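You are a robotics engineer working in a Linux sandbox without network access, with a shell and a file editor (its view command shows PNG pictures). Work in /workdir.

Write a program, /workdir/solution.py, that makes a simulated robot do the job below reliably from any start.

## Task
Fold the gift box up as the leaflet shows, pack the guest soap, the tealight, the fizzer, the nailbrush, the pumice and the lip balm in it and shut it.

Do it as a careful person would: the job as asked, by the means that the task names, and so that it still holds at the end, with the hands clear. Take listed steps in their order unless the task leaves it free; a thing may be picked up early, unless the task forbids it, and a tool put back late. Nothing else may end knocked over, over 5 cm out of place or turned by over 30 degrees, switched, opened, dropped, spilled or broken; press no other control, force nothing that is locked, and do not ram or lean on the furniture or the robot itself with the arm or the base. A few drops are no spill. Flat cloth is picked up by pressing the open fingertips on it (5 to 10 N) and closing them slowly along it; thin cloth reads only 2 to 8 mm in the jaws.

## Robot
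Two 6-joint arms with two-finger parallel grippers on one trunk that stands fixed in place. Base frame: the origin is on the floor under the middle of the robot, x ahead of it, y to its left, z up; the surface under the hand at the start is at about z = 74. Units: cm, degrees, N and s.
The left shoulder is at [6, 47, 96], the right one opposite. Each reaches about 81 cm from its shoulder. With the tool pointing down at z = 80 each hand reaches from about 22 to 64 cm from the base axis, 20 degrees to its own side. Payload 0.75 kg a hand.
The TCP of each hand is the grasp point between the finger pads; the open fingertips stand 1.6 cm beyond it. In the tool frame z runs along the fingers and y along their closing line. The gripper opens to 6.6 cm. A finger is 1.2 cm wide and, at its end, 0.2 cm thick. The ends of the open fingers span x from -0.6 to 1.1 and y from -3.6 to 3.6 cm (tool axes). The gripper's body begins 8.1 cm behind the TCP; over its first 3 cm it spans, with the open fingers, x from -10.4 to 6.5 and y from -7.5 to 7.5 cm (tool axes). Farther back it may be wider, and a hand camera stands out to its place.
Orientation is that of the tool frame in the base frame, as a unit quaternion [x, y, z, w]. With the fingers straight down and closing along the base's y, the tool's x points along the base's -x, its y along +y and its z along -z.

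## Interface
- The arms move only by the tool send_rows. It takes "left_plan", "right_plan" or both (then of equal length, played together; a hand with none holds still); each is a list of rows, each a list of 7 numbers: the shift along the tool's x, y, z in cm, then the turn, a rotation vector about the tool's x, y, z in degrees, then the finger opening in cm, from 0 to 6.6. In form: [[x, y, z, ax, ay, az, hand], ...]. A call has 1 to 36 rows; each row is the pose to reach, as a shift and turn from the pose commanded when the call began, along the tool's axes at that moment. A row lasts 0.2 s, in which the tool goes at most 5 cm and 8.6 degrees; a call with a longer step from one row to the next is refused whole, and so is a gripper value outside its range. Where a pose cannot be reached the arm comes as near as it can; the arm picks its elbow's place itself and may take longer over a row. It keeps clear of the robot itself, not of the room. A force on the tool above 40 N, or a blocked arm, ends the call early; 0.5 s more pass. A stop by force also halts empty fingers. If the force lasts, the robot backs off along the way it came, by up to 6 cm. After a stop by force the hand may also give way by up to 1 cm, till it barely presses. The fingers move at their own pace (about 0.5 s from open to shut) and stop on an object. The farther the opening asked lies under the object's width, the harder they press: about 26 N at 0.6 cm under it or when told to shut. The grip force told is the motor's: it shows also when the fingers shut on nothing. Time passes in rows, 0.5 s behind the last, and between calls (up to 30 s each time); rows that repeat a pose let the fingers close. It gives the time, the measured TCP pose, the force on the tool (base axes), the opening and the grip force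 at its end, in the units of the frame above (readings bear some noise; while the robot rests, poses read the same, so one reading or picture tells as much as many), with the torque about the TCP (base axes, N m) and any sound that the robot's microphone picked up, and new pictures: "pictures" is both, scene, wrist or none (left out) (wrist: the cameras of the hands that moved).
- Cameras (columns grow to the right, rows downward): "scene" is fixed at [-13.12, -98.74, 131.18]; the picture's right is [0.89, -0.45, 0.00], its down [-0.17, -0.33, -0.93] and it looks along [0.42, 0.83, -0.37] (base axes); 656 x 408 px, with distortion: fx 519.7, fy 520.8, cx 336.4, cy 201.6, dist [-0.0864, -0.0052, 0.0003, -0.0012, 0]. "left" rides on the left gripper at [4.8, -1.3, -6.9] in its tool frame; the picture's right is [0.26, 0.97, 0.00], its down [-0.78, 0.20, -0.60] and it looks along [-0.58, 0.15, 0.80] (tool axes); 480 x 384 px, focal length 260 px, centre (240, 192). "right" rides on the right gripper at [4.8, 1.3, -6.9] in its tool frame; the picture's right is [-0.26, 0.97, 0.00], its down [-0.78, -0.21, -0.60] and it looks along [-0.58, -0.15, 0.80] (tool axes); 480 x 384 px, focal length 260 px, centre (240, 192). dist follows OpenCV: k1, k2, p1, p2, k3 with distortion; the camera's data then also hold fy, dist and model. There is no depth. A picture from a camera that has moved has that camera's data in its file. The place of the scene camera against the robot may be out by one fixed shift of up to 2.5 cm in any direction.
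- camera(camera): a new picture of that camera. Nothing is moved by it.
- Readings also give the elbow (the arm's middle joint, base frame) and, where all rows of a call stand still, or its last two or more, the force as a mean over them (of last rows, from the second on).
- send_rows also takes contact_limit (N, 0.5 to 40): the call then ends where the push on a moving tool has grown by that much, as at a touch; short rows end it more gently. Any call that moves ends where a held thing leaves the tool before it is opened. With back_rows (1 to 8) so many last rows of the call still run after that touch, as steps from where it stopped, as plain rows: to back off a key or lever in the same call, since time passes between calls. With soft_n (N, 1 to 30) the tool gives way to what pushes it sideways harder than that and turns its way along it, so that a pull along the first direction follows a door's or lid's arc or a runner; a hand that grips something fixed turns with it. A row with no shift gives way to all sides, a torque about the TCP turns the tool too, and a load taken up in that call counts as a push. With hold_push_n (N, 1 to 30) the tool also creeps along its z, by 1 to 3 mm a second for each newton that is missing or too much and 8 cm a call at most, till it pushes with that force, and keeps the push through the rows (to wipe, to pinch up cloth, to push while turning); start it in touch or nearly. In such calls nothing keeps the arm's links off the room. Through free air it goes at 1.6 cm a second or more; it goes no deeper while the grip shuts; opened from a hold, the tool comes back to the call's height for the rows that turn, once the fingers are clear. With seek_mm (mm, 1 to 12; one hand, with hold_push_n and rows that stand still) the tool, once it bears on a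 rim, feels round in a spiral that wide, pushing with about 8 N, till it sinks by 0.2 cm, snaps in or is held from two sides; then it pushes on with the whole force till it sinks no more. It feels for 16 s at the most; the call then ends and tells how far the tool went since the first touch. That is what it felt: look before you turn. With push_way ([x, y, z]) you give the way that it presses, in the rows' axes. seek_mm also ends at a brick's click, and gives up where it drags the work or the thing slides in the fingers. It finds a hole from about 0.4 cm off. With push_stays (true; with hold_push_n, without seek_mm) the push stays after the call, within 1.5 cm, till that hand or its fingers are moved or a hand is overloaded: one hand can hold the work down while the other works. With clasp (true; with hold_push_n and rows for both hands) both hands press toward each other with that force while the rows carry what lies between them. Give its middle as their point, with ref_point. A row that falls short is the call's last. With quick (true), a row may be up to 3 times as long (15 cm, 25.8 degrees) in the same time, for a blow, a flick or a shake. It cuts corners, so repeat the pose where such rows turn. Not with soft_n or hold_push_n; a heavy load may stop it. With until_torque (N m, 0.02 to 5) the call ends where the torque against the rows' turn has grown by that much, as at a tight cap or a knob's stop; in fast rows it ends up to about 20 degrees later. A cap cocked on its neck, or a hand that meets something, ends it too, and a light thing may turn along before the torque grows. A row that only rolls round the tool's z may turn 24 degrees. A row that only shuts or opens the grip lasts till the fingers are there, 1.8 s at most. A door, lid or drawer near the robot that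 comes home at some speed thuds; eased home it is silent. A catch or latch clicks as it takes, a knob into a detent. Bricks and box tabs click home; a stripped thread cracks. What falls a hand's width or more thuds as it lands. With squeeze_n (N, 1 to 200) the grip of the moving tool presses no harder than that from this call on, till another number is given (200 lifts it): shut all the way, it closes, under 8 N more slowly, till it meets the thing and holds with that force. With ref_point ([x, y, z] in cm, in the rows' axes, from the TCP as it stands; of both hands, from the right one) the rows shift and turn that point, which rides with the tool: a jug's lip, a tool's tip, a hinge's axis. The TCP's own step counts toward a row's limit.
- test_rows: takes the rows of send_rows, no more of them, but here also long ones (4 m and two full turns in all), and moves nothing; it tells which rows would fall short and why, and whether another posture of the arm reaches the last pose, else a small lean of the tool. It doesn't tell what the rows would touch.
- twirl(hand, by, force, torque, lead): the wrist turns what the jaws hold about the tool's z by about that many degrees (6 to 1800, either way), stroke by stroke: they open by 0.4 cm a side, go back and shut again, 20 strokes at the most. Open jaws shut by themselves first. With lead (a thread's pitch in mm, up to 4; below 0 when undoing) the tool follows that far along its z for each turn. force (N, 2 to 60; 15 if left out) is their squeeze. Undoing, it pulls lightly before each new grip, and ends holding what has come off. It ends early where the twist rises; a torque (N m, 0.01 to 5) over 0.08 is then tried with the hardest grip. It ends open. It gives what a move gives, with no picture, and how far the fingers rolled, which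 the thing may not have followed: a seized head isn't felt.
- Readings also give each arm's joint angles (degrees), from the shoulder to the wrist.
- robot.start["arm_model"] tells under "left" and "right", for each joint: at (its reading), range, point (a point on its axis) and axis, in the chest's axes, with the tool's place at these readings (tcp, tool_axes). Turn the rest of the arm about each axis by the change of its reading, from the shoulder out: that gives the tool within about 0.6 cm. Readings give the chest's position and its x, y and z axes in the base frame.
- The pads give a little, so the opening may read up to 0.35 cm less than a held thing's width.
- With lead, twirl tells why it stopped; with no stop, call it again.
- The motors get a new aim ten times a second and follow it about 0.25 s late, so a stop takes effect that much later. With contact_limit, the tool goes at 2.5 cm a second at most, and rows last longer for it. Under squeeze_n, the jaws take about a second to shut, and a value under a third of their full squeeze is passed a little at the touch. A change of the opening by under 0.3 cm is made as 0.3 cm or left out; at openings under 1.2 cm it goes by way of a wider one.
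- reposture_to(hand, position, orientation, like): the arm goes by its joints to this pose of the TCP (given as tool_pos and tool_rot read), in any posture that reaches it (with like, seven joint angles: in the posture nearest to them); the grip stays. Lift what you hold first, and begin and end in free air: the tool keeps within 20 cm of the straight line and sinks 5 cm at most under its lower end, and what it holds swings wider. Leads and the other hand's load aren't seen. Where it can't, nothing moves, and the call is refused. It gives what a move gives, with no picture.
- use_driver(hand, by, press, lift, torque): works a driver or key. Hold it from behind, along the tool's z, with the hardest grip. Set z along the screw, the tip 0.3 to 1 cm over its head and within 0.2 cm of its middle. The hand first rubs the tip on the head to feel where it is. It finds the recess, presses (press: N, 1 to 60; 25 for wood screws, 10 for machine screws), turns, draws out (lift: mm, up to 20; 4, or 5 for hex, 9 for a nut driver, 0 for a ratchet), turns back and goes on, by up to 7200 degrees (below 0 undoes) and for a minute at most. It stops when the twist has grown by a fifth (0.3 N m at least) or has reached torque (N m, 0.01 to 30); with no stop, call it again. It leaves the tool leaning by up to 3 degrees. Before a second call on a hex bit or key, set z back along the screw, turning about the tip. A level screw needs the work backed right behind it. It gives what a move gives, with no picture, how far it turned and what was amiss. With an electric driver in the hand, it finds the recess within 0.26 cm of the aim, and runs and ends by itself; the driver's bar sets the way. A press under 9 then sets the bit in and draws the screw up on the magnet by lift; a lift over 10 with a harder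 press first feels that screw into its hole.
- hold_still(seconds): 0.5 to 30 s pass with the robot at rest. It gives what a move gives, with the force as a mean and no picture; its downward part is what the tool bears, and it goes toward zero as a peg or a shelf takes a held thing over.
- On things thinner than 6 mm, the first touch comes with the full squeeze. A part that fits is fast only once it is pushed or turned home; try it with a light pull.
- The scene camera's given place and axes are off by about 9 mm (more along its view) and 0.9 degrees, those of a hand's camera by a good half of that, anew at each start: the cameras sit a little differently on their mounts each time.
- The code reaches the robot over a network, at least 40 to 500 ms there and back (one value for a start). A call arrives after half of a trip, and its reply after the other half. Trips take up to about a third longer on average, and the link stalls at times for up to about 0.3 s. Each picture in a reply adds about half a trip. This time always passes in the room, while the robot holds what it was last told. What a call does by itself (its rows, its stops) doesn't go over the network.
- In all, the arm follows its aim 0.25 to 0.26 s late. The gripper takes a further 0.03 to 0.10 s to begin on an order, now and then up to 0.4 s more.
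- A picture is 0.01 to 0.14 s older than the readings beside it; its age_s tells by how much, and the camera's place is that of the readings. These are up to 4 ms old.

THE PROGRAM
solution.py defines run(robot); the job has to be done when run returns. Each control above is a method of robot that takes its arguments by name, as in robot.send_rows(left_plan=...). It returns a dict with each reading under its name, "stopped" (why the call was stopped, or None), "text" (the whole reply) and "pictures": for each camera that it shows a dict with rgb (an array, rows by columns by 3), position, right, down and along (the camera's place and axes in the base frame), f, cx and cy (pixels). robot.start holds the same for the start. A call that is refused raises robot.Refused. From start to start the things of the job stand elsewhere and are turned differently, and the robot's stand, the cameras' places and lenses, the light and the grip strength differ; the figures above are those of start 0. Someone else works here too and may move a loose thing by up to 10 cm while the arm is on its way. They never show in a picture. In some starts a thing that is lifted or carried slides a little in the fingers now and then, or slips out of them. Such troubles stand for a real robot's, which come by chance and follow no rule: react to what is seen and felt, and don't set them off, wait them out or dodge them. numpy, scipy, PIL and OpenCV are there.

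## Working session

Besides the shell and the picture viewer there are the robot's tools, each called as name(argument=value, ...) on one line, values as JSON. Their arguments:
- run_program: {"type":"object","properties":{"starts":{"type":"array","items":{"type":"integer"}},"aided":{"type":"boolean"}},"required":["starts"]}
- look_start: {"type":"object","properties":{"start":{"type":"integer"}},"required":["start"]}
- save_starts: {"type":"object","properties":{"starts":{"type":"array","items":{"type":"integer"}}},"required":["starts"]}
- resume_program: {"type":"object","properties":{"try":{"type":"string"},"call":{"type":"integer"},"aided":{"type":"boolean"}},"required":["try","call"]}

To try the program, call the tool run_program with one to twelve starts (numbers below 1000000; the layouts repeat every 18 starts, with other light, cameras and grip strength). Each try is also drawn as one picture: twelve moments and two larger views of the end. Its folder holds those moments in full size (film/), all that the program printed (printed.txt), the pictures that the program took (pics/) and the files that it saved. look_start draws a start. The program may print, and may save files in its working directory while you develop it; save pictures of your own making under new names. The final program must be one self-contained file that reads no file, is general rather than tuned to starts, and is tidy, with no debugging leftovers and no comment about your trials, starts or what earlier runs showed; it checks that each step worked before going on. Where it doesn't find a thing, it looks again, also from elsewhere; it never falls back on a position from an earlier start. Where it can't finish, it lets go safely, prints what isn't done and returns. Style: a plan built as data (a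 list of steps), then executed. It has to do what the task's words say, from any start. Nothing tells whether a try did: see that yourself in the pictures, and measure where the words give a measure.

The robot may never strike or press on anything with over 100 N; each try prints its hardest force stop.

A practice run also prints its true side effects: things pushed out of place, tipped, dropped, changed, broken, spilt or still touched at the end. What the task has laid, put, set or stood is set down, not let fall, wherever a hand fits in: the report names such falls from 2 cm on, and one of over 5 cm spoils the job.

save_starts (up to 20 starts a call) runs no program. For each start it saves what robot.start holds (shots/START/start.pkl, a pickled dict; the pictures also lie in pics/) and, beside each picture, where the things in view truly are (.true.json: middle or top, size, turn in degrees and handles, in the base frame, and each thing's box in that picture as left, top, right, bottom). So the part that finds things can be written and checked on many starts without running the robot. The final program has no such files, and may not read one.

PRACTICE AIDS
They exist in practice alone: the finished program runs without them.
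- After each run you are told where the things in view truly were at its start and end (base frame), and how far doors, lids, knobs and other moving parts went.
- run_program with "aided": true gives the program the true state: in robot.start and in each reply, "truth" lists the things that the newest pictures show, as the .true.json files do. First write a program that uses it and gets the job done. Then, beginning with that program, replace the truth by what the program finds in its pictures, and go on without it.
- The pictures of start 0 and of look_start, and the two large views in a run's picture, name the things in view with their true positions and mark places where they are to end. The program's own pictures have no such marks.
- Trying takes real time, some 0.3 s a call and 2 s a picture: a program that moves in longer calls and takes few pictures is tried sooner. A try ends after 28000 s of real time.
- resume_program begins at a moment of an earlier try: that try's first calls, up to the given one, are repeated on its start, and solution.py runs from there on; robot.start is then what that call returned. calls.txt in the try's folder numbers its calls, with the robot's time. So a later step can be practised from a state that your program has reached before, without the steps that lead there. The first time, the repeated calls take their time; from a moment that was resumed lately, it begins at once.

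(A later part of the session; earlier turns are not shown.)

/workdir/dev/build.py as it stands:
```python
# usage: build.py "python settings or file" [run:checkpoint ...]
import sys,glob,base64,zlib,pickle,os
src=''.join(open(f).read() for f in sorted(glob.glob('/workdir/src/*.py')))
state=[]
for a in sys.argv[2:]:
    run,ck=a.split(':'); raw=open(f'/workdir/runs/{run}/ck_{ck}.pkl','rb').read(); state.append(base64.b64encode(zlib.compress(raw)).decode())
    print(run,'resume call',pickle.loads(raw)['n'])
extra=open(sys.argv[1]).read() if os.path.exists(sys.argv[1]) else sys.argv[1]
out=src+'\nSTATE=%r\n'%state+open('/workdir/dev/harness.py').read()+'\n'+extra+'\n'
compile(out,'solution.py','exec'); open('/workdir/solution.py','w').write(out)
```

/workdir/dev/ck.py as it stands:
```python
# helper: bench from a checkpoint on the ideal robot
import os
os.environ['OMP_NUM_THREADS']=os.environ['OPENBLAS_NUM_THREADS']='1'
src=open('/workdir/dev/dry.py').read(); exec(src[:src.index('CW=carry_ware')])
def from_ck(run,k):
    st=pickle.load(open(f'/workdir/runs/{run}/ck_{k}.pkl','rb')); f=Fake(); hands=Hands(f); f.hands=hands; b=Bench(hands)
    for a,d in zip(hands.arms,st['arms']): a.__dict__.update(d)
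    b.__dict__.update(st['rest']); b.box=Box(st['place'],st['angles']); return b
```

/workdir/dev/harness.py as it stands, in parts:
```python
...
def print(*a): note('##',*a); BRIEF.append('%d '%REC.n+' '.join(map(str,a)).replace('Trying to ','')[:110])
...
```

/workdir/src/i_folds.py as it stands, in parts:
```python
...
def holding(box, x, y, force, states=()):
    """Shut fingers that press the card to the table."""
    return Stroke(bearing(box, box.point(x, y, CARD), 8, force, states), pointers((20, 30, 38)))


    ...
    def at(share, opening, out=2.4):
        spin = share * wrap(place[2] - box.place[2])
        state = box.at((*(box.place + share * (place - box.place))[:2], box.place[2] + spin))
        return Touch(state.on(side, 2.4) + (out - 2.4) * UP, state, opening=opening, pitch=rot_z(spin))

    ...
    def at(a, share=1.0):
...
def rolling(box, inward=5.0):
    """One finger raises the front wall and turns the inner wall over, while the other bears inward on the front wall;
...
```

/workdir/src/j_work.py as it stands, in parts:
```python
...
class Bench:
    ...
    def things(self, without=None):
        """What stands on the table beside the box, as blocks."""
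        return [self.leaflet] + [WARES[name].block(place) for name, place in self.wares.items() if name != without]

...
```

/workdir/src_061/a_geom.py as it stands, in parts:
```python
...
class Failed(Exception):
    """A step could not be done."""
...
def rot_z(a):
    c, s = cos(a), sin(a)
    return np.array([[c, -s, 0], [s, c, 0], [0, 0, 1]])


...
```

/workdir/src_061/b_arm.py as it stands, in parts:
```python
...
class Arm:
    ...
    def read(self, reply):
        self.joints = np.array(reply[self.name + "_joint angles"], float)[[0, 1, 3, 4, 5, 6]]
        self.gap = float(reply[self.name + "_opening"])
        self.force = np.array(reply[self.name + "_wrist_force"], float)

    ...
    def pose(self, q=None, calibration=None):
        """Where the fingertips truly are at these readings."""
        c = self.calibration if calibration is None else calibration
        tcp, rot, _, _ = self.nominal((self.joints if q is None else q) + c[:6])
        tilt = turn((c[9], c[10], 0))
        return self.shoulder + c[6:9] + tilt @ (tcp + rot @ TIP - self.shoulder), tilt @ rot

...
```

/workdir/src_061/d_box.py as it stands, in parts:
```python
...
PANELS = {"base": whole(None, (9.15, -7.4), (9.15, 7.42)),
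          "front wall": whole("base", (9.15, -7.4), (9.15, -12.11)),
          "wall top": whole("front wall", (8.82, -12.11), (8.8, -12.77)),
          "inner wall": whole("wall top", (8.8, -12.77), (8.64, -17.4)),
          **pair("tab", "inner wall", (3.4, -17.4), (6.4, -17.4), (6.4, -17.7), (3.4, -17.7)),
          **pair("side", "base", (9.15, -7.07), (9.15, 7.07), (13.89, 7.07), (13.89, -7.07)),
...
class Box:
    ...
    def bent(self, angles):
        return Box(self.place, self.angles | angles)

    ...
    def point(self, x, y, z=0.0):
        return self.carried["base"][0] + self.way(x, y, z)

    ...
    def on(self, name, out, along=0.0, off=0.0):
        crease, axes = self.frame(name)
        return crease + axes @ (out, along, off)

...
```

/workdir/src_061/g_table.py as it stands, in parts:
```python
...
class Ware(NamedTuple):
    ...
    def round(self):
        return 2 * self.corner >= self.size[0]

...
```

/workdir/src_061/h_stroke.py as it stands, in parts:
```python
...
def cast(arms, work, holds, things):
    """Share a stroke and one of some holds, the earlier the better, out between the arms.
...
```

```bash
cd /workdir; cat > /tmp/t.py <<'EOF'
exec(open('/workdir/dev/ck.py').read())
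for run in ('061_start33','061_start48'):
  for ang in ({'front wall':50,'wall top':88,'inner wall':19},{'front wall':46,'wall top':53,'inner wall':12},{'front wall':9}):
    b=from_ck(run,4); b.holder=None; b.box=b.box.bent(ang).at((40,0,b.box.place[2]))
    st=rolling(b.box); r=cast(b.hands.arms,st,[holding(b.box,0,y,22) for y in (1,3,5)],b.things()); print(run,ang,round(r[0],2),len(st.touches))
b.box=b.box.bent({'front wall':50,'wall top':50,'inner wall':60}); st=rolling(b.box)
for t in st.touches:
    tip,rot=st.pose(t,st.turns[12]); ends=[((tip+s*rot[:,1]*t.opening/2-b.box.point(0,0))@rot_z(b.box.place[2]))[1:].round(1) for s in(1,-1)]; print(ends,t.force.round(1))
print([((b.box.on(n,PANELS[n].length)-b.box.point(0,0))@rot_z(b.box.place[2])).round(1) for n in('front wall','wall top','inner wall')])
EOF
python /tmp/t.py; cat > exp/front.py <<'EOF'
SPY=(4,); UNTIL=5
_click=click_front; ABORT=[1]
def click_front(b,w):
    if ABORT and not b.hands.clicks: ABORT.pop(); raise Failed('TEST abort')
    _click(b,w)
EOF
python dev/build.py exp/front.py
```

```text
061_start33 {'front wall': 50, 'wall top': 88, 'inner wall': 19} 0.51 16
061_start33 {'front wall': 46, 'wall top': 53, 'inner wall': 12} 0.51 16
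061_start33 {'front wall': 9} 0.51 18
061_start48 {'front wall': 50, 'wall top': 88, 'inner wall': 19} 0.51 16
061_start48 {'front wall': 46, 'wall top': 53, 'inner wall': 12} 0.51 16
061_start48 {'front wall': 9} 0.51 18
[array([-15.9,   8.7]), array([-10.8,  12.9])] [0. 0. 0.]
[array([-12.7,   4.9]), array([-7.6,  9.1])] [0. 0. 0.]
[array([-10.1,   1.8]), array([-5.,  6.])] [0. 0. 0.]
[array([-9.4,  2.4]), array([-4.4,  6.6])] [0. 0. 0.]
[array([-8.9,  2.7]), array([-3.9,  7. ])] [0. 0. 0.]
[array([-8.3,  3. ]), array([-3.2,  7.3])] [0. 0. 0.]
[array([-7.7,  3.1]), array([-2.6,  7.4])] [0. 0. 0.]
[array([-8.2,  3.4]), array([-3.8,  6.5])] [ 0.   0.2 -0.6]
[array([-7.9,  3.1]), array([-3.4,  5.2])] [ 0.   0.  -0.6]
[array([-7.5,  3.1]), array([-3.5,  3.8])] [ 0.   5.  -0.5]
[array([-7.6,  2.5]), array([-3.5,  2.5])] [ 0.   5.  -1.2]
[array([-7.6,  1.4]), array([-4. ,  1.4])] [ 0.   5.  -1.4]
[array([-7.6,  0.3]), array([-4.2,  0.3])] [ 0.  4. -7.]
[array([-7.5,  0.3]), array([-5. ,  0.3])] [ 0.  4. -2.]
[array([-7.6,  0.3]), array([-5.8,  0.3])] [0. 4. 0.]
[array([-7.6,  0.3]), array([-6.4,  0.3])] [0. 4. 0.]
[array([  0. , -10.4,   3.8]), array([  0. , -10.3,   4.4]), array([ 0., -6.,  6.])]
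```

run_program(starts=[33,35,37,48,44,36,38,41,46,49,50,51], aided=true)

```text
start 33: the program ran to its end; ended at 440 s after 170 calls; force stops 0; side effects: none; picture: runs/062_start33/film.png
truly, at the start (base frame, cm): gift box middle [39.7, 0.5, 74.1], turned 155.0 degrees; guest soap middle [37.5, 29.7, 74.9], turned 149.0 degrees; gift box inside top [39.6, 0.3, 74.3], turned 155.0 degrees; tealight middle [34.0, 36.6, 74.8], turned 114.0 degrees; fizzer middle [48.4, 35.9, 74.9], turned 45.0 degrees; nailbrush middle [35.1, -38.5, 74.9], turned 71.0 degrees; pumice middle [47.9, -30.3, 74.9], turned -123.0 degrees; lip balm middle [60.8, -39.3, 74.9], turned -165.0 degrees; gift box right front ear middle [33.5, 14.4, 74.1], turned to -0.0 degrees (shut 90.0, open 0.0); gift box right side middle [29.3, 5.3, 74.1], turned to 0.0 degrees (shut 90.0, open 0.0); gift box back wall middle [35.6, -8.4, 74.1], turned to -0.0 degrees (shut 90.0, open 0.0); gift box front wall middle [43.8, 9.4, 74.1], turned to -0.0 degrees (shut 90.0, open 0.0); gift box lid middle [31.7, -16.8, 74.1], turned to 0.0 degrees (shut 90.0, open 0.0); gift box wall top middle [45.0, 11.8, 74.1], turned to -0.0 degrees (shut 90.0, open 0.0); gift box inner wall middle [46.1, 14.2, 74.1], turned to 0.0 degrees (shut 90.0, open 0.0); gift box right lid wing middle [22.1, -12.7, 74.1], turned to 0.0 degrees (shut 90.0, open 0.0)
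truly, at the end (base frame, cm): gift box middle [40.5, 4.5, 74.2], turned 179.0 degrees; guest soap middle [37.5, 29.7, 74.9], turned 149.0 degrees; gift box inside top [40.5, 4.3, 74.3], turned 179.0 degrees; tealight middle [34.0, 36.6, 74.8], turned 114.0 degrees; fizzer middle [48.4, 35.9, 74.9], turned 45.0 degrees; nailbrush middle [35.1, -38.5, 74.9], turned 71.0 degrees; pumice middle [47.9, -30.3, 74.9], turned -123.0 degrees; lip balm middle [60.8, -39.3, 74.9], turned -165.0 degrees; gift box wall top middle [40.6, 11.6, 79.0], turned to 70.0 degrees (shut 90.0, open 0.0); gift box inner wall middle [40.6, 11.1, 76.8], turned to 107.6 degrees (shut 90.0, open 0.0); gift box front wall middle [40.6, 11.9, 76.5], turned to 89.7 degrees (shut 90.0, open 0.0); gift box right side middle [31.4, 4.6, 76.5], turned to 90.7 degrees (shut 90.0, open 0.0); gift box left side middle [49.7, 4.3, 76.5], turned to 90.2 degrees (shut 90.0, open 0.0); gift box right back ear middle [29.6, -4.5, 76.5], turned to -40.5 degrees (shut 90.0, open 0.0); gift box back wall middle [40.4, -5.3, 74.2], turned to -0.0 degrees (shut 90.0, open 0.0); gift box left back ear middle [51.1, -4.9, 76.5], turned to -36.2 degrees (shut 90.0, open 0.0)
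truly, parts that move: gift box right front ear turns from 90 (shut) to 0 (open) degrees: -0 at the start, -78.9 to 166.4 on the way, 90 at the end; gift box right side turns from 90 (shut) to 0 (open) degrees: 0 at the start, 0 to 161.2 on the way, 90.7 at the end; gift box back wall turns from 90 (shut) to 0 (open) degrees: -0 at the start, -0 to 0.3 on the way, -0 at the end; gift box front wall turns from 90 (shut) to 0 (open) degrees: -0 at the start, -0 to 90.6 on the way, 89.7 at the end; gift box lid turns from 90 (shut) to 0 (open) degrees: 0 at the start, -0.1 to 0 on the way, 0 at the end; gift box wall top turns from 90 (shut) to 0 (open) degrees: -0 at the start, -1.2 to 98.5 on the way, 70 at the end; gift box inner wall turns from 90 (shut) to 0 (open) degrees: 0 at the start, -0.8 to 110 on the way, 107.6 at the end; gift box right lid wing turns from 90 (shut) to 0 (open) degrees: 0 at the start, 0 to 0 on the way, 0 at the end
163 roll the front wall over and lock it: TEST abort.
170 ^^^^
  File "solution.py", line 1880, in shared
    work, holds = make(box)
                  ~~~~^^^^^
  File
                    ~~~~~~~^^^^^
  File "solution.py", line 1416, in rolling
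    for fold, tilt in ((30, 40), (50, 40), (70, 35), (90, 25), (110, 10), (128, 0), (143, 0))[(rest > 45) + (rest > 55):]:
                      ~~~~~~~~~~~~~~~~~~~~~~~~~~~~~~~~~~~~~~~~~~~~~~~~~~~~~~~~~~~~~~~~~~~~~~~^^^^^^^^^^^^^^^^^^^^^^^^^^^^
TypeError: slice indices must be integers or None or have an __index__ method

reached step 4, call 170, t 440, real 1760

start 35: the program ran to its end; ended at 723 s after 262 calls; force stops 0; side effects: none; picture: runs/062_start35/film.png
truly, at the start (base frame, cm): gift box middle [41.2, 0.0, 74.1], turned 38.0 degrees; guest soap middle [30.8, 36.6, 74.9], turned 43.0 degrees; gift box inside top [41.1, 0.1, 74.3], turned 38.0 degrees; tealight middle [45.9, 26.2, 74.8], turned 11.0 degrees; fizzer middle [51.4, 34.4, 74.9], turned -141.0 degrees; nailbrush middle [38.4, -30.1, 74.9], turned 36.0 degrees; pumice middle [49.7, -46.2, 74.9], turned -162.0 degrees; lip balm middle [48.0, -29.7, 74.9], turned -10.0 degrees; gift box left front ear middle [38.3, -15.0, 74.1], turned to -0.0 degrees (shut 90.0, open 0.0); gift box left side middle [32.1, -7.1, 74.1], turned to 0.0 degrees (shut 90.0, open 0.0); gift box front wall middle [47.2, -7.7, 74.1], turned to -0.0 degrees (shut 90.0, open 0.0); gift box wall top middle [48.9, -9.8, 74.1], turned to -0.0 degrees (shut 90.0, open 0.0); gift box inner wall middle [50.5, -11.9, 74.1], turned to 0.0 degrees (shut 90.0, open 0.0); gift box back wall middle [35.2, 7.7, 74.1], turned to -0.0 degrees (shut 90.0, open 0.0); gift box lid middle [29.5, 15.0, 74.1], turned to -0.0 degrees (shut 90.0, open 0.0); gift box right back ear middle [44.3, 14.7, 74.1], turned to 0.0 degrees (shut 90.0, open 0.0)
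truly, at the end (base frame, cm): gift box middle [40.6, -5.6, 74.2], turned 10.0 degrees; guest soap middle [30.8, 36.6, 74.9], turned 43.0 degrees; gift box inside top [40.6, -5.4, 74.3], turned 10.0 degrees; tealight middle [45.9, 26.2, 74.8], turned 11.0 degrees; fizzer middle [51.4, 34.4, 74.9], turned -141.0 degrees; nailbrush middle [38.4, -30.1, 74.9], turned 36.0 degrees; pumice middle [49.7, -46.2, 74.9], turned -162.0 degrees; lip balm middle [48.0, -29.7, 74.9], turned -10.0 degrees; gift box inner wall middle [42.0, -13.5, 79.3], turned to 63.5 degrees (shut 90.0, open 0.0); gift box wall top middle [42.4, -15.7, 78.2], turned to 44.8 degrees (shut 90.0, open 0.0); gift box left front ear middle [35.7, -13.9, 76.6], turned to 86.5 degrees (shut 90.0, open 0.0); gift box front wall middle [42.2, -14.3, 76.0], turned to 52.1 degrees (shut 90.0, open 0.0); gift box right front ear middle [48.1, -11.6, 76.6], turned to 86.4 degrees (shut 90.0, open 0.0); gift box left side middle [31.5, -7.3, 76.5], turned to 88.8 degrees (shut 90.0, open 0.0); gift box right side middle [49.6, -3.9, 76.5], turned to 88.7 degrees (shut 90.0, open 0.0); gift box left back ear middle [28.1, 1.3, 76.5], turned to -42.5 degrees (shut 90.0, open 0.0)
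truly, parts that move: gift box left front ear turns from 90 (shut) to 0 (open) degrees: -0 at the start, -78.9 to 158.7 on the way, 86.5 at the end; gift box left side turns from 90 (shut) to 0 (open) degrees: 0 at the start, 0 to 161.5 on the way, 88.8 at the end; gift box front wall turns from 90 (shut) to 0 (open) degrees: -0 at the start, -0 to 92 on the way, 52.1 at the end; gift box wall top turns from 90 (shut) to 0 (open) degrees: -0 at the start, -0 to 79.2 on the way, 44.8 at the end; gift box inner wall turns from 90 (shut) to 0 (open) degrees: 0 at the start, -1.2 to 109.7 on the way, 63.5 at the end; gift box back wall turns from 90 (shut) to 0 (open) degrees: -0 at the start, -0 to 0.2 on the way, 0 at the end; gift box lid turns from 90 (shut) to 0 (open) degrees: -0 at the start, -0 to -0 on the way, -0 at the end; gift box right back ear turns from 90 (shut) to 0 (open) degrees: 0 at the start, -71.2 to 0 on the way, -34.8 at the end
128 fold up the near side: the finger did not get under the left side.
255 roll the front wall over and lock it: TEST abort.
262 ^^^^
  File "solution.py", line 1880, in shared
    work, holds = make(box)
                  ~~~~^^^^^
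  File
                    ~~~~~~~^^^^^
  File "solution.py", line 1416, in rolling
    for fold, tilt in ((30, 40), (50, 40), (70, 35), (90, 25), (110, 10), (128, 0), (143, 0))[(rest > 45) + (rest > 55):]:
                      ~~~~~~~~~~~~~~~~~~~~~~~~~~~~~~~~~~~~~~~~~~~~~~~~~~~~~~~~~~~~~~~~~~~~~~~^^^^^^^^^^^^^^^^^^^^^^^^^^^^
TypeError: slice indices must be integers or None or have an __index__ method

reached step 4, call 262, t 722, real 2548

start 37: the program ran to its end; ended at 443 s after 154 calls; force stops 0; side effects: none; picture: runs/062_start37/film.png
truly, at the start (base frame, cm): gift box middle [49.9, -15.4, 74.1], turned 14.0 degrees; guest soap middle [50.5, 25.0, 74.9], turned -20.0 degrees; gift box inside top [49.9, -15.2, 74.3], turned 14.0 degrees; tealight middle [46.1, 35.4, 74.8], turned 77.0 degrees; fizzer middle [36.5, 26.5, 74.9], turned -120.0 degrees; nailbrush middle [55.9, -49.7, 74.9], turned -102.0 degrees; pumice middle [34.2, -39.6, 74.9], turned -78.0 degrees; lip balm middle [56.6, -39.7, 74.9], turned 109.0 degrees; gift box left side middle [38.8, -18.2, 74.1], turned to 0.0 degrees (shut 90.0, open 0.0); gift box left front ear middle [41.2, -27.8, 74.1], turned to -0.0 degrees (shut 90.0, open 0.0); gift box left back ear middle [36.4, -8.7, 74.1], turned to 0.0 degrees (shut 90.0, open 0.0); gift box left lid wing middle [35.0, 0.8, 74.1], turned to 0.0 degrees (shut 90.0, open 0.0); gift box lid flap middle [43.1, 11.6, 74.1], turned to 0.0 degrees (shut 90.0, open 0.0); gift box front wall middle [52.3, -24.8, 74.1], turned to -0.0 degrees (shut 90.0, open 0.0); gift box lid middle [45.3, 3.1, 74.1], turned to 0.0 degrees (shut 90.0, open 0.0); gift box wall top middle [53.0, -27.4, 74.1], turned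 to -0.0 degrees (shut 90.0, open 0.0)
truly, at the end (base frame, cm): gift box middle [40.9, -8.1, 74.2], turned 0.0 degrees; guest soap middle [50.5, 25.0, 74.9], turned -20.0 degrees; gift box inside top [40.9, -8.0, 74.3], turned 0.0 degrees; tealight middle [46.1, 35.4, 74.8], turned 77.0 degrees; fizzer middle [36.5, 26.5, 74.9], turned -120.0 degrees; nailbrush middle [55.9, -49.7, 74.9], turned -102.0 degrees; pumice middle [34.2, -39.6, 74.9], turned -78.0 degrees; lip balm middle [56.6, -39.7, 74.9], turned 109.0 degrees; gift box wall top middle [40.8, -15.2, 79.0], turned to 69.9 degrees (shut 90.0, open 0.0); gift box inner wall middle [40.8, -14.8, 76.8], turned to 108.0 degrees (shut 90.0, open 0.0); gift box front wall middle [40.8, -15.5, 76.5], turned to 89.7 degrees (shut 90.0, open 0.0); gift box left side middle [31.6, -8.1, 76.5], turned to 88.4 degrees (shut 90.0, open 0.0); gift box right side middle [50.0, -8.2, 76.5], turned to 89.5 degrees (shut 90.0, open 0.0); gift box left back ear middle [30.2, 1.2, 76.5], turned to -34.3 degrees (shut 90.0, open 0.0); gift box back wall middle [40.9, 1.6, 74.2], turned to -0.0 degrees (shut 90.0, open 0.0); gift box right back ear middle [51.6, 1.1, 76.5], turned to -35.8 degrees (shut 90.0, open 0.0)
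truly, parts that move: gift box left side turns from 90 (shut) to 0 (open) degrees: 0 at the start, 0 to 158.6 on the way, 88.4 at the end; gift box left front ear turns from 90 (shut) to 0 (open) degrees: -0 at the start, -69.7 to 163.7 on the way, 95.8 at the end; gift box left back ear turns from 90 (shut) to 0 (open) degrees: 0 at the start, -69.6 to 0 on the way, -34.3 at the end; gift box left lid wing turns from 90 (shut) to 0 (open) degrees: 0 at the start, 0 to 0 on the way, 0 at the end; gift box lid flap turns from 90 (shut) to 0 (open) degrees: 0 at the start, 0 to 0 on the way, 0 at the end; gift box front wall turns from 90 (shut) to 0 (open) degrees: -0 at the start, -0 to 91 on the way, 89.7 at the end; gift box lid turns from 90 (shut) to 0 (open) degrees: 0 at the start, 0 to 0 on the way, -0 at the end; gift box wall top turns from 90 (shut) to 0 (open) degrees: -0 at the start, -1.4 to 98.4 on the way, 69.9 at the end
147 roll the front wall over and lock it: TEST abort.
154 ^^^^
  File "solution.py", line 1880, in shared
    work, holds = make(box)
                  ~~~~^^^^^
  File
                    ~~~~~~~^^^^^
  File "solution.py", line 1416, in rolling
    for fold, tilt in ((30, 40), (50, 40), (70, 35), (90, 25), (110, 10), (128, 0), (143, 0))[(rest > 45) + (rest > 55):]:
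                      ~~~~~~~~~~~~~~~~~~~~~~~~~~~~~~~~~~~~~~~~~~~~~~~~~~~~~~~~~~~~~~~~~~~~~~~^^^^^^^^^^^^^^^^^^^^^^^^^^^^
TypeError: slice indices must be integers or None or have an __index__ method

reached step 4, call 154, t 443, real 1701

start 48: the program ran to its end; ended at 425 s after 177 calls; force stops 3, the hardest at 40 N; side effects: none; picture: runs/062_start48/film.png
truly, at the start (base frame, cm): gift box middle [43.9, 0.7, 74.1], turned 27.0 degrees; guest soap middle [59.8, 27.6, 74.9], turned -12.0 degrees; gift box inside top [43.8, 0.9, 74.3], turned 27.0 degrees; tealight middle [47.8, 32.7, 74.8], turned -120.0 degrees; fizzer middle [40.1, 36.8, 74.9], turned 67.0 degrees; nailbrush middle [47.6, -35.4, 74.9], turned -120.0 degrees; pumice middle [34.0, -40.3, 74.9], turned 164.0 degrees; lip balm middle [36.2, -29.7, 74.9], turned 48.0 degrees; gift box lid middle [35.3, 17.7, 74.1], turned to 0.0 degrees (shut 90.0, open 0.0); gift box lid flap middle [31.4, 25.6, 74.1], turned to 0.0 degrees (shut 90.0, open 0.0); gift box right lid wing middle [44.6, 22.7, 74.1], turned to 0.0 degrees (shut 90.0, open 0.0); gift box left front ear middle [38.1, -13.4, 74.1], turned to -0.0 degrees (shut 90.0, open 0.0); gift box back wall middle [39.5, 9.4, 74.1], turned to -0.0 degrees (shut 90.0, open 0.0); gift box left lid wing middle [25.8, 13.2, 74.1], turned to 0.0 degrees (shut 90.0, open 0.0); gift box right back ear middle [49.8, 14.6, 74.1], turned to 0.0 degrees (shut 90.0, open 0.0); gift box inner wall middle [50.7, -12.8, 74.1], turned to 0.0 degrees (shut 90.0, open 0.0)
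truly, at the end (base frame, cm): gift box middle [40.4, -3.0, 74.2], turned 0.0 degrees; guest soap middle [59.8, 27.6, 74.9], turned -12.0 degrees; gift box inside top [40.4, -2.9, 74.3], turned 0.0 degrees; tealight middle [47.8, 32.7, 74.8], turned -120.0 degrees; fizzer middle [40.1, 36.8, 74.9], turned 67.0 degrees; nailbrush middle [47.6, -35.4, 74.9], turned -120.0 degrees; pumice middle [34.0, -40.3, 74.9], turned 164.0 degrees; lip balm middle [36.2, -29.7, 74.9], turned 48.0 degrees; gift box inner wall middle [40.4, -13.2, 80.8], turned to 10.9 degrees (shut 90.0, open 0.0); gift box wall top middle [40.4, -13.4, 78.2], turned to 32.5 degrees (shut 90.0, open 0.0); gift box front wall middle [40.4, -11.9, 76.0], turned to 52.1 degrees (shut 90.0, open 0.0); gift box left front ear middle [33.9, -10.2, 76.8], turned to 88.5 degrees (shut 90.0, open 0.0); gift box right front ear middle [46.9, -10.4, 76.8], turned to 83.0 degrees (shut 90.0, open 0.0); gift box left side middle [31.0, -3.1, 76.5], turned to 84.3 degrees (shut 90.0, open 0.0); gift box right side middle [49.8, -3.0, 76.5], turned to 84.3 degrees (shut 90.0, open 0.0); gift box left back ear middle [29.4, 6.1, 76.3], turned to -36.2 degrees (shut 90.0, open 0.0)
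truly, parts that move: gift box lid turns from 90 (shut) to 0 (open) degrees: 0 at the start, -0.1 to 0 on the way, -0 at the end; gift box lid flap turns from 90 (shut) to 0 (open) degrees: 0 at the start, 0 to 0 on the way, 0 at the end; gift box right lid wing turns from 90 (shut) to 0 (open) degrees: 0 at the start, 0 to 0 on the way, 0 at the end; gift box left front ear turns from 90 (shut) to 0 (open) degrees: -0 at the start, -73 to 166.7 on the way, 88.5 at the end; gift box back wall turns from 90 (shut) to 0 (open) degrees: -0 at the start, -0 to 0.5 on the way, 0 at the end; gift box left lid wing turns from 90 (shut) to 0 (open) degrees: 0 at the start, 0 to 0 on the way, 0 at the end; gift box right back ear turns from 90 (shut) to 0 (open) degrees: 0 at the start, -50.4 to 0.1 on the way, -27.4 at the end; gift box inner wall turns from 90 (shut) to 0 (open) degrees: 0 at the start, -0.4 to 28 on the way, 10.9 at the end
68 fold up the near side: stopped in row 2 (right hand): the force on the tool passed its limit at 40 N (the read
170 roll the front wall over and lock it: stopped in row 4 (right hand): the force on the tool passed its limit at
177 ^^^^
  File "solution.py", line 1880, in shared
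    work, holds = make(box)
                  ~~~~^^^^^
  File
                    ~~~~~~~^^^^^
  File "solution.py", line 1416, in rolling
    for fold, tilt in ((30, 40), (50, 40), (70, 35), (90, 25), (110, 10), (128, 0), (143, 0))[(rest > 45) + (rest > 55):]:
                      ~~~~~~~~~~~~~~~~~~~~~~~~~~~~~~~~~~~~~~~~~~~~~~~~~~~~~~~~~~~~~~~~~~~~~~~^^^^^^^^^^^^^^^^^^^^^^^^^^^^
TypeError: slice indices must be integers or None or have an __index__ method

reached step 4, call 177, t 425, real 1655

start 44: the program ran to its end; ended at 431 s after 177 calls; force stops 0; side effects: none; picture: runs/062_start44/film.png
truly, at the start (base frame, cm): gift box middle [37.6, 5.9, 74.1], turned 166.0 degrees; guest soap middle [27.7, 30.7, 74.9], turned 89.0 degrees; gift box inside top [37.5, 5.7, 74.3], turned 166.0 degrees; tealight middle [36.4, 30.5, 74.8], turned -51.0 degrees; fizzer middle [48.4, 28.8, 74.9], turned 172.0 degrees; nailbrush middle [30.0, -31.1, 74.9], turned -46.0 degrees; pumice middle [45.1, -37.0, 74.9], turned 58.0 degrees; lip balm middle [53.5, -43.9, 74.9], turned 80.0 degrees; gift box lid middle [33.1, -12.6, 74.1], turned to 0.0 degrees (shut 90.0, open 0.0); gift box back wall middle [35.3, -3.6, 74.1], turned to -0.0 degrees (shut 90.0, open 0.0); gift box lid flap middle [31.0, -21.1, 74.1], turned to 0.0 degrees (shut 90.0, open 0.0); gift box right lid wing middle [22.8, -10.4, 74.1], turned to 0.0 degrees (shut 90.0, open 0.0); gift box left lid wing middle [43.2, -15.4, 74.1], turned to 0.0 degrees (shut 90.0, open 0.0); gift box right back ear middle [24.1, -0.8, 74.1], turned to 0.0 degrees (shut 90.0, open 0.0); gift box left back ear middle [46.4, -6.3, 74.1], turned to 0.0 degrees (shut 90.0, open 0.0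); gift box right front ear middle [28.8, 18.3, 74.1], turned to -0.0 degrees (shut 90.0, open 0.0)
truly, at the end (base frame, cm): gift box middle [40.8, 1.3, 74.1], turned 179.0 degrees; guest soap middle [27.7, 30.7, 74.9], turned 89.0 degrees; gift box inside top [40.8, 1.1, 74.3], turned 179.0 degrees; tealight middle [36.4, 30.5, 74.8], turned -51.0 degrees; fizzer middle [48.4, 28.8, 74.9], turned 172.0 degrees; nailbrush middle [30.0, -31.1, 74.9], turned -46.0 degrees; pumice middle [45.1, -37.0, 74.9], turned 58.0 degrees; lip balm middle [53.5, -43.9, 74.9], turned 80.0 degrees; gift box wall top middle [40.9, 8.4, 79.0], turned to 69.9 degrees (shut 90.0, open 0.0); gift box inner wall middle [40.9, 7.9, 76.8], turned to 107.8 degrees (shut 90.0, open 0.0); gift box front wall middle [40.9, 8.7, 76.5], turned to 89.7 degrees (shut 90.0, open 0.0); gift box left front ear middle [47.2, 8.3, 76.5], turned to 89.6 degrees (shut 90.0, open 0.0); gift box right side middle [31.7, 1.4, 76.5], turned to 91.6 degrees (shut 90.0, open 0.0); gift box left side middle [50.0, 1.1, 76.5], turned to 89.1 degrees (shut 90.0, open 0.0); gift box right back ear middle [29.8, -7.6, 76.5], turned to -42.1 degrees (shut 90.0, open 0.0); gift box back wall middle [40.7, -8.5, 74.1], turned to -0.0 degrees (shut 90.0, open 0.0)
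truly, parts that move: gift box lid turns from 90 (shut) to 0 (open) degrees: 0 at the start, 0 to 0.1 on the way, 0 at the end; gift box back wall turns from 90 (shut) to 0 (open) degrees: -0 at the start, -0.7 to -0 on the way, -0 at the end; gift box lid flap turns from 90 (shut) to 0 (open) degrees: 0 at the start, 0 to 0 on the way, 0 at the end; gift box right lid wing turns from 90 (shut) to 0 (open) degrees: 0 at the start, 0 to 0 on the way, 0 at the end; gift box left lid wing turns from 90 (shut) to 0 (open) degrees: 0 at the start, 0 to 0 on the way, 0 at the end; gift box right back ear turns from 90 (shut) to 0 (open) degrees: 0 at the start, -78.9 to 0 on the way, -42.1 at the end; gift box left back ear turns from 90 (shut) to 0 (open) degrees: 0 at the start, -53.2 to 0 on the way, -33.1 at the end; gift box right front ear turns from 90 (shut) to 0 (open) degrees: -0 at the start, -78.9 to 167.8 on the way, 91.7 at the end
172 roll the front wall over and lock it: TEST abort.
177 ^^^^
  File "solution.py", line 1880, in shared
    work, holds = make(box)
                  ~~~~^^^^^
  File
                    ~~~~~~~^^^^^
  File "solution.py", line 1416, in rolling
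    for fold, tilt in ((30, 40), (50, 40), (70, 35), (90, 25), (110, 10), (128, 0), (143, 0))[(rest > 45) + (rest > 55):]:
                      ~~~~~~~~~~~~~~~~~~~~~~~~~~~~~~~~~~~~~~~~~~~~~~~~~~~~~~~~~~~~~~~~~~~~~~~^^^^^^^^^^^^^^^^^^^^^^^^^^^^
TypeError: slice indices must be integers or None or have an __index__ method

reached step 4, call 177, t 431, real 1700

start 36: the program ran to its end; ended at 412 s after 163 calls; force stops 0; side effects: none; picture: runs/062_start36/film.png
truly, at the start (base frame, cm): gift box middle [42.5, 11.0, 74.1], turned 179.0 degrees; guest soap middle [32.1, 39.8, 74.9], turned -34.0 degrees; gift box inside top [42.5, 10.8, 74.3], turned 179.0 degrees; tealight middle [49.9, 47.4, 74.8], turned -75.0 degrees; fizzer middle [41.1, 34.4, 74.9], turned 77.0 degrees; pumice middle [64.9, -18.9, 74.9], turned -116.0 degrees; lip balm middle [36.8, -27.7, 74.9], turned 26.0 degrees; gift box inner wall middle [42.7, 26.1, 74.1], turned to 0.0 degrees (shut 90.0, open 0.0); gift box wall top middle [42.7, 23.5, 74.1], turned to -0.0 degrees (shut 90.0, open 0.0); gift box front wall middle [42.7, 20.8, 74.1], turned to -0.0 degrees (shut 90.0, open 0.0); gift box right front ear middle [31.2, 21.2, 74.1], turned to -0.0 degrees (shut 90.0, open 0.0); gift box right lid wing middle [31.8, -8.2, 74.1], turned to 0.0 degrees (shut 90.0, open 0.0); gift box left front ear middle [54.2, 20.8, 74.1], turned to -0.0 degrees (shut 90.0, open 0.0); gift box lid middle [42.3, -8.0, 74.1], turned to 0.0 degrees (shut 90.0, open 0.0); gift box right back ear middle [30.9, 1.5, 74.1], turned to 0.0 degrees (shut 90.0, open 0.0); gift box right side middle [31.0, 11.2, 74.1], turned to 0.0 degrees (shut 90.0, open 0.0)
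truly, at the end (base frame, cm): gift box middle [40.4, 8.2, 74.2], turned 180.0 degrees; guest soap middle [32.1, 39.8, 74.9], turned -34.0 degrees; gift box inside top [40.4, 8.0, 74.3], turned 180.0 degrees; tealight middle [49.9, 47.4, 74.8], turned -75.0 degrees; fizzer middle [41.1, 34.4, 74.9], turned 77.0 degrees; nailbrush middle [54.8, -31.2, 74.9], turned 130.0 degrees; pumice middle [64.9, -18.9, 74.9], turned -116.0 degrees; lip balm middle [36.8, -27.7, 74.9], turned 26.0 degrees; gift box wall top middle [40.4, 15.3, 79.0], turned to 69.9 degrees (shut 90.0, open 0.0); gift box inner wall middle [40.4, 14.9, 76.8], turned to 108.0 degrees (shut 90.0, open 0.0); gift box front wall middle [40.4, 15.6, 76.5], turned to 89.7 degrees (shut 90.0, open 0.0); gift box right side middle [31.2, 8.2, 76.5], turned to 88.4 degrees (shut 90.0, open 0.0); gift box left side middle [49.6, 8.2, 76.5], turned to 88.4 degrees (shut 90.0, open 0.0); gift box right back ear middle [29.6, -1.0, 76.5], turned to -36.7 degrees (shut 90.0, open 0.0); gift box back wall middle [40.4, -1.6, 74.2], turned to -0.0 degrees (shut 90.0, open 0.0); gift box left back ear middle [51.1, -1.1, 76.5], turned to -34.9 degrees (shut 90.0, open 0.0)
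truly, parts that move: gift box inner wall turns from 90 (shut) to 0 (open) degrees: 0 at the start, -1.1 to 108.3 on the way, 108 at the end; gift box wall top turns from 90 (shut) to 0 (open) degrees: -0 at the start, -0 to 98.4 on the way, 69.9 at the end; gift box front wall turns from 90 (shut) to 0 (open) degrees: -0 at the start, -0 to 90.8 on the way, 89.7 at the end; gift box right front ear turns from 90 (shut) to 0 (open) degrees: -0 at the start, -75 to 164.5 on the way, 87.1 at the end; gift box right lid wing turns from 90 (shut) to 0 (open) degrees: 0 at the start, 0 to 0 on the way, 0 at the end; gift box left front ear turns from 90 (shut) to 0 (open) degrees: -0 at the start, -69.3 to 161.9 on the way, 86.7 at the end; gift box lid turns from 90 (shut) to 0 (open) degrees: 0 at the start, 0 to 0.1 on the way, -0 at the end; gift box right back ear turns from 90 (shut) to 0 (open) degrees: 0 at the start, -74.9 to 0 on the way, -36.7 at the end
156 roll the front wall over and lock it: TEST abort.
163 ^^^^
  File "solution.py", line 1880, in shared
    work, holds = make(box)
                  ~~~~^^^^^
  File
                    ~~~~~~~^^^^^
  File "solution.py", line 1416, in rolling
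    for fold, tilt in ((30, 40), (50, 40), (70, 35), (90, 25), (110, 10), (128, 0), (143, 0))[(rest > 45) + (rest > 55):]:
                      ~~~~~~~~~~~~~~~~~~~~~~~~~~~~~~~~~~~~~~~~~~~~~~~~~~~~~~~~~~~~~~~~~~~~~~~^^^^^^^^^^^^^^^^^^^^^^^^^^^^
TypeError: slice indices must be integers or None or have an __index__ method

reached step 4, call 163, t 412, real 1700

start 38: the program ran to its end; ended at 453 s after 169 calls; force stops 0; side effects: none; picture: runs/062_start38/film.png
truly, at the start (base frame, cm): gift box middle [44.0, -4.9, 74.1], turned 172.0 degrees; guest soap middle [44.0, 30.3, 74.9], turned -146.0 degrees; gift box inside top [44.0, -5.1, 74.3], turned 172.0 degrees; tealight middle [43.7, 20.1, 74.8], turned 145.0 degrees; fizzer middle [55.6, 30.8, 74.9], turned -121.0 degrees; nailbrush middle [61.4, -27.0, 74.9], turned 167.0 degrees; pumice middle [54.0, -47.4, 74.9], turned -47.0 degrees; lip balm middle [44.0, -40.2, 74.9], turned 29.0 degrees; gift box right front ear middle [34.0, 6.6, 74.1], turned to -0.0 degrees (shut 90.0, open 0.0); gift box inner wall middle [46.1, 10.0, 74.1], turned to 0.0 degrees (shut 90.0, open 0.0); gift box right lid wing middle [30.9, -22.6, 74.1], turned to 0.0 degrees (shut 90.0, open 0.0); gift box lid middle [41.4, -23.8, 74.1], turned to 0.0 degrees (shut 90.0, open 0.0); gift box wall top middle [45.8, 7.4, 74.1], turned to -0.0 degrees (shut 90.0, open 0.0); gift box front wall middle [45.4, 4.8, 74.1], turned to -0.0 degrees (shut 90.0, open 0.0); gift box back wall middle [42.7, -14.6, 74.1], turned to -0.0 degrees (shut 90.0, open 0.0); gift box right back ear middle [31.3, -12.9, 74.1], turned to 0.0 degrees (shut 90.0, open 0.0)
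truly, at the end (base frame, cm): gift box middle [37.9, -2.0, 74.1], turned 170.0 degrees; guest soap middle [44.0, 30.3, 74.9], turned -146.0 degrees; gift box inside top [37.9, -2.1, 74.3], turned 170.0 degrees; tealight middle [43.7, 20.0, 74.8], turned 145.0 degrees; fizzer middle [55.6, 30.8, 74.9], turned -121.0 degrees; nailbrush middle [61.4, -27.0, 74.9], turned 167.0 degrees; pumice middle [54.0, -47.4, 74.9], turned -47.0 degrees; lip balm middle [44.0, -40.2, 74.9], turned 29.0 degrees; gift box lid flap middle [33.2, -29.4, 74.2], turned to 0.0 degrees (shut 90.0, open 0.0); gift box left lid wing middle [45.0, -22.8, 74.2], turned to 0.0 degrees (shut 90.0, open 0.0); gift box lid middle [34.7, -20.7, 74.2], turned to -0.0 degrees (shut 90.0, open 0.0); gift box left back ear middle [46.8, -12.9, 76.5], turned to -34.7 degrees (shut 90.0, open 0.0); gift box wall top middle [39.1, 5.0, 78.9], turned to 81.4 degrees (shut 90.0, open 0.0); gift box back wall middle [36.3, -11.6, 74.2], turned to 0.0 degrees (shut 90.0, open 0.0); gift box right lid wing middle [24.3, -19.2, 74.2], turned to 0.0 degrees (shut 90.0, open 0.0); gift box right front ear middle [33.0, 6.1, 76.6], turned to 89.6 degrees (shut 90.0, open 0.0)
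truly, parts that move: gift box right front ear turns from 90 (shut) to 0 (open) degrees: -0 at the start, -72.9 to 167.1 on the way, 89.6 at the end; gift box inner wall turns from 90 (shut) to 0 (open) degrees: 0 at the start, -1 to 99.1 on the way, 97.6 at the end; gift box right lid wing turns from 90 (shut) to 0 (open) degrees: 0 at the start, 0 to 0 on the way, 0 at the end; gift box lid turns from 90 (shut) to 0 (open) degrees: 0 at the start, 0 to 0 on the way, -0 at the end; gift box wall top turns from 90 (shut) to 0 (open) degrees: -0 at the start, -1.3 to 98.4 on the way, 81.4 at the end; gift box front wall turns from 90 (shut) to 0 (open) degrees: -0 at the start, -0 to 91 on the way, 89.4 at the end; gift box back wall turns from 90 (shut) to 0 (open) degrees: -0 at the start, -0 to 0.1 on the way, 0 at the end; gift box right back ear turns from 90 (shut) to 0 (open) degrees: 0 at the start, -72.8 to 0 on the way, -37.1 at the end
reached step 5, call 169, t 453, real 1874

start 41: the program ran to its end; ended at 150 s after 77 calls; force stops 1, the hardest at 40 N; side effects: none; picture: runs/062_start41/film.png
truly, at the start (base frame, cm): gift box middle [35.9, 0.7, 74.1], turned -166.0 degrees; guest soap middle [31.9, 25.0, 74.9], turned 123.0 degrees; gift box inside top [36.0, 0.5, 74.3], turned -166.0 degrees; tealight middle [41.6, 26.9, 74.8], turned -153.0 degrees; fizzer middle [54.6, 26.5, 74.9], turned 27.0 degrees; nailbrush middle [63.1, -43.4, 74.9], turned -1.0 degrees; pumice middle [54.3, -31.5, 74.9], turned -18.0 degrees; lip balm middle [29.9, -33.2, 74.9], turned 54.0 degrees; gift box right lid wing middle [30.4, -20.6, 74.1], turned to 0.0 degrees (shut 90.0, open 0.0); gift box right back ear middle [27.1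, -11.5, 74.1], turned to 0.0 degrees (shut 90.0, open 0.0); gift box lid middle [40.5, -17.8, 74.1], turned to 0.0 degrees (shut 90.0, open 0.0); gift box back wall middle [38.3, -8.8, 74.1], turned to -0.0 degrees (shut 90.0, open 0.0); gift box right front ear middle [22.4, 7.6, 74.1], turned to -0.0 degrees (shut 90.0, open 0.0); gift box lid flap middle [42.7, -26.3, 74.1], turned to 0.0 degrees (shut 90.0, open 0.0); gift box right side middle [24.8, -2.1, 74.1], turned to 0.0 degrees (shut 90.0, open 0.0); gift box front wall middle [33.6, 10.2, 74.1], turned to -0.0 degrees (shut 90.0, open 0.0)
truly, at the end (base frame, cm): gift box middle [41.9, 3.7, 74.2], turned -167.0 degrees; guest soap middle [31.9, 25.0, 74.9], turned 123.0 degrees; gift box inside top [42.0, 3.6, 74.3], turned -167.0 degrees; tealight middle [41.6, 26.9, 74.8], turned -153.0 degrees; fizzer middle [54.6, 26.5, 74.9], turned 27.0 degrees; nailbrush middle [63.1, -43.4, 74.9], turned -1.0 degrees; pumice middle [54.3, -31.5, 74.9], turned -18.0 degrees; lip balm middle [29.9, -33.2, 74.9], turned 54.0 degrees; gift box right side middle [32.8, 1.6, 76.5], turned to 84.3 degrees (shut 90.0, open 0.0); gift box left side middle [53.1, 6.4, 74.2], turned to 0.1 degrees (shut 90.0, open 0.0); gift box back wall middle [44.2, -5.8, 74.2], turned to -0.0 degrees (shut 90.0, open 0.0); gift box front wall middle [39.7, 13.2, 74.2], turned to 0.1 degrees (shut 90.0, open 0.0); gift box left front ear middle [50.8, 16.1, 74.2], turned to 0.1 degrees (shut 90.0, open 0.0); gift box wall top middle [39.1, 15.9, 74.2], turned to -0.0 degrees (shut 90.0, open 0.0); gift box right back ear middle [34.0, -7.9, 76.4], turned to -23.1 degrees (shut 90.0, open 0.0); gift box right front ear middle [29.4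, 10.8, 76.4], turned to -23.0 degrees (shut 90.0, open 0.0)
truly, parts that move: gift box right lid wing turns from 90 (shut) to 0 (open) degrees: 0 at the start, 0 to 0 on the way, 0 at the end; gift box right back ear turns from 90 (shut) to 0 (open) degrees: 0 at the start, -49.8 to 0 on the way, -23.1 at the end; gift box lid turns from 90 (shut) to 0 (open) degrees: 0 at the start, 0 to 0 on the way, 0 at the end; gift box back wall turns from 90 (shut) to 0 (open) degrees: -0 at the start, -0 to 0.1 on the way, -0 at the end; gift box right front ear turns from 90 (shut) to 0 (open) degrees: -0 at the start, -49.9 to -0 on the way, -23 at the end; gift box lid flap turns from 90 (shut) to 0 (open) degrees: 0 at the start, 0 to 0 on the way, 0 at the end; gift box right side turns from 90 (shut) to 0 (open) degrees: 0 at the start, 0 to 151.1 on the way, 84.3 at the end; gift box front wall turns from 90 (shut) to 0 (open) degrees: -0 at the start, -0 to 0.2 on the way, 0.1 at the end
57 fold up the near side: it found no way there; nothing moved.
57 fold up the near side: it found no way there; nothing moved.
57 fold up the near side: it found no way there; nothing moved.
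57 clear: it found no way there; nothing moved.
reached step 0, call 57, t 145, real 460

start 46: the program ran to its end; ended at 433 s after 186 calls; force stops 1, the hardest at 40 N; side effects: none; picture: runs/062_start46/film.png
truly, at the start (base frame, cm): gift box middle [33.7, -1.3, 74.1], turned -160.0 degrees; guest soap middle [29.0, 24.0, 74.9], turned 144.0 degrees; gift box inside top [33.7, -1.5, 74.3], turned -160.0 degrees; tealight middle [40.0, 23.4, 74.8], turned 177.0 degrees; fizzer middle [46.4, 22.3, 74.9], turned -63.0 degrees; nailbrush middle [34.4, -38.4, 74.9], turned -28.0 degrees; pumice middle [53.2, -33.5, 74.9], turned -71.0 degrees; lip balm middle [44.8, -44.4, 74.9], turned -175.0 degrees; gift box lid middle [40.1, -19.3, 74.1], turned to 0.0 degrees (shut 90.0, open 0.0); gift box right lid wing middle [30.3, -23.1, 74.1], turned to 0.0 degrees (shut 90.0, open 0.0); gift box lid flap middle [43.1, -27.5, 74.1], turned to 0.0 degrees (shut 90.0, open 0.0); gift box back wall middle [37.0, -10.6, 74.1], turned to -0.0 degrees (shut 90.0, open 0.0); gift box right back ear middle [26.1, -14.4, 74.1], turned to 0.0 degrees (shut 90.0, open 0.0); gift box left lid wing middle [50.1, -16.0, 74.1], turned to 0.0 degrees (shut 90.0, open 0.0); gift box front wall middle [30.4, 7.9, 74.1], turned to -0.0 degrees (shut 90.0, open 0.0); gift box wall top middle [29.5, 10.4, 74.1], turned to -0.0 degrees (shut 90.0, open 0.0)
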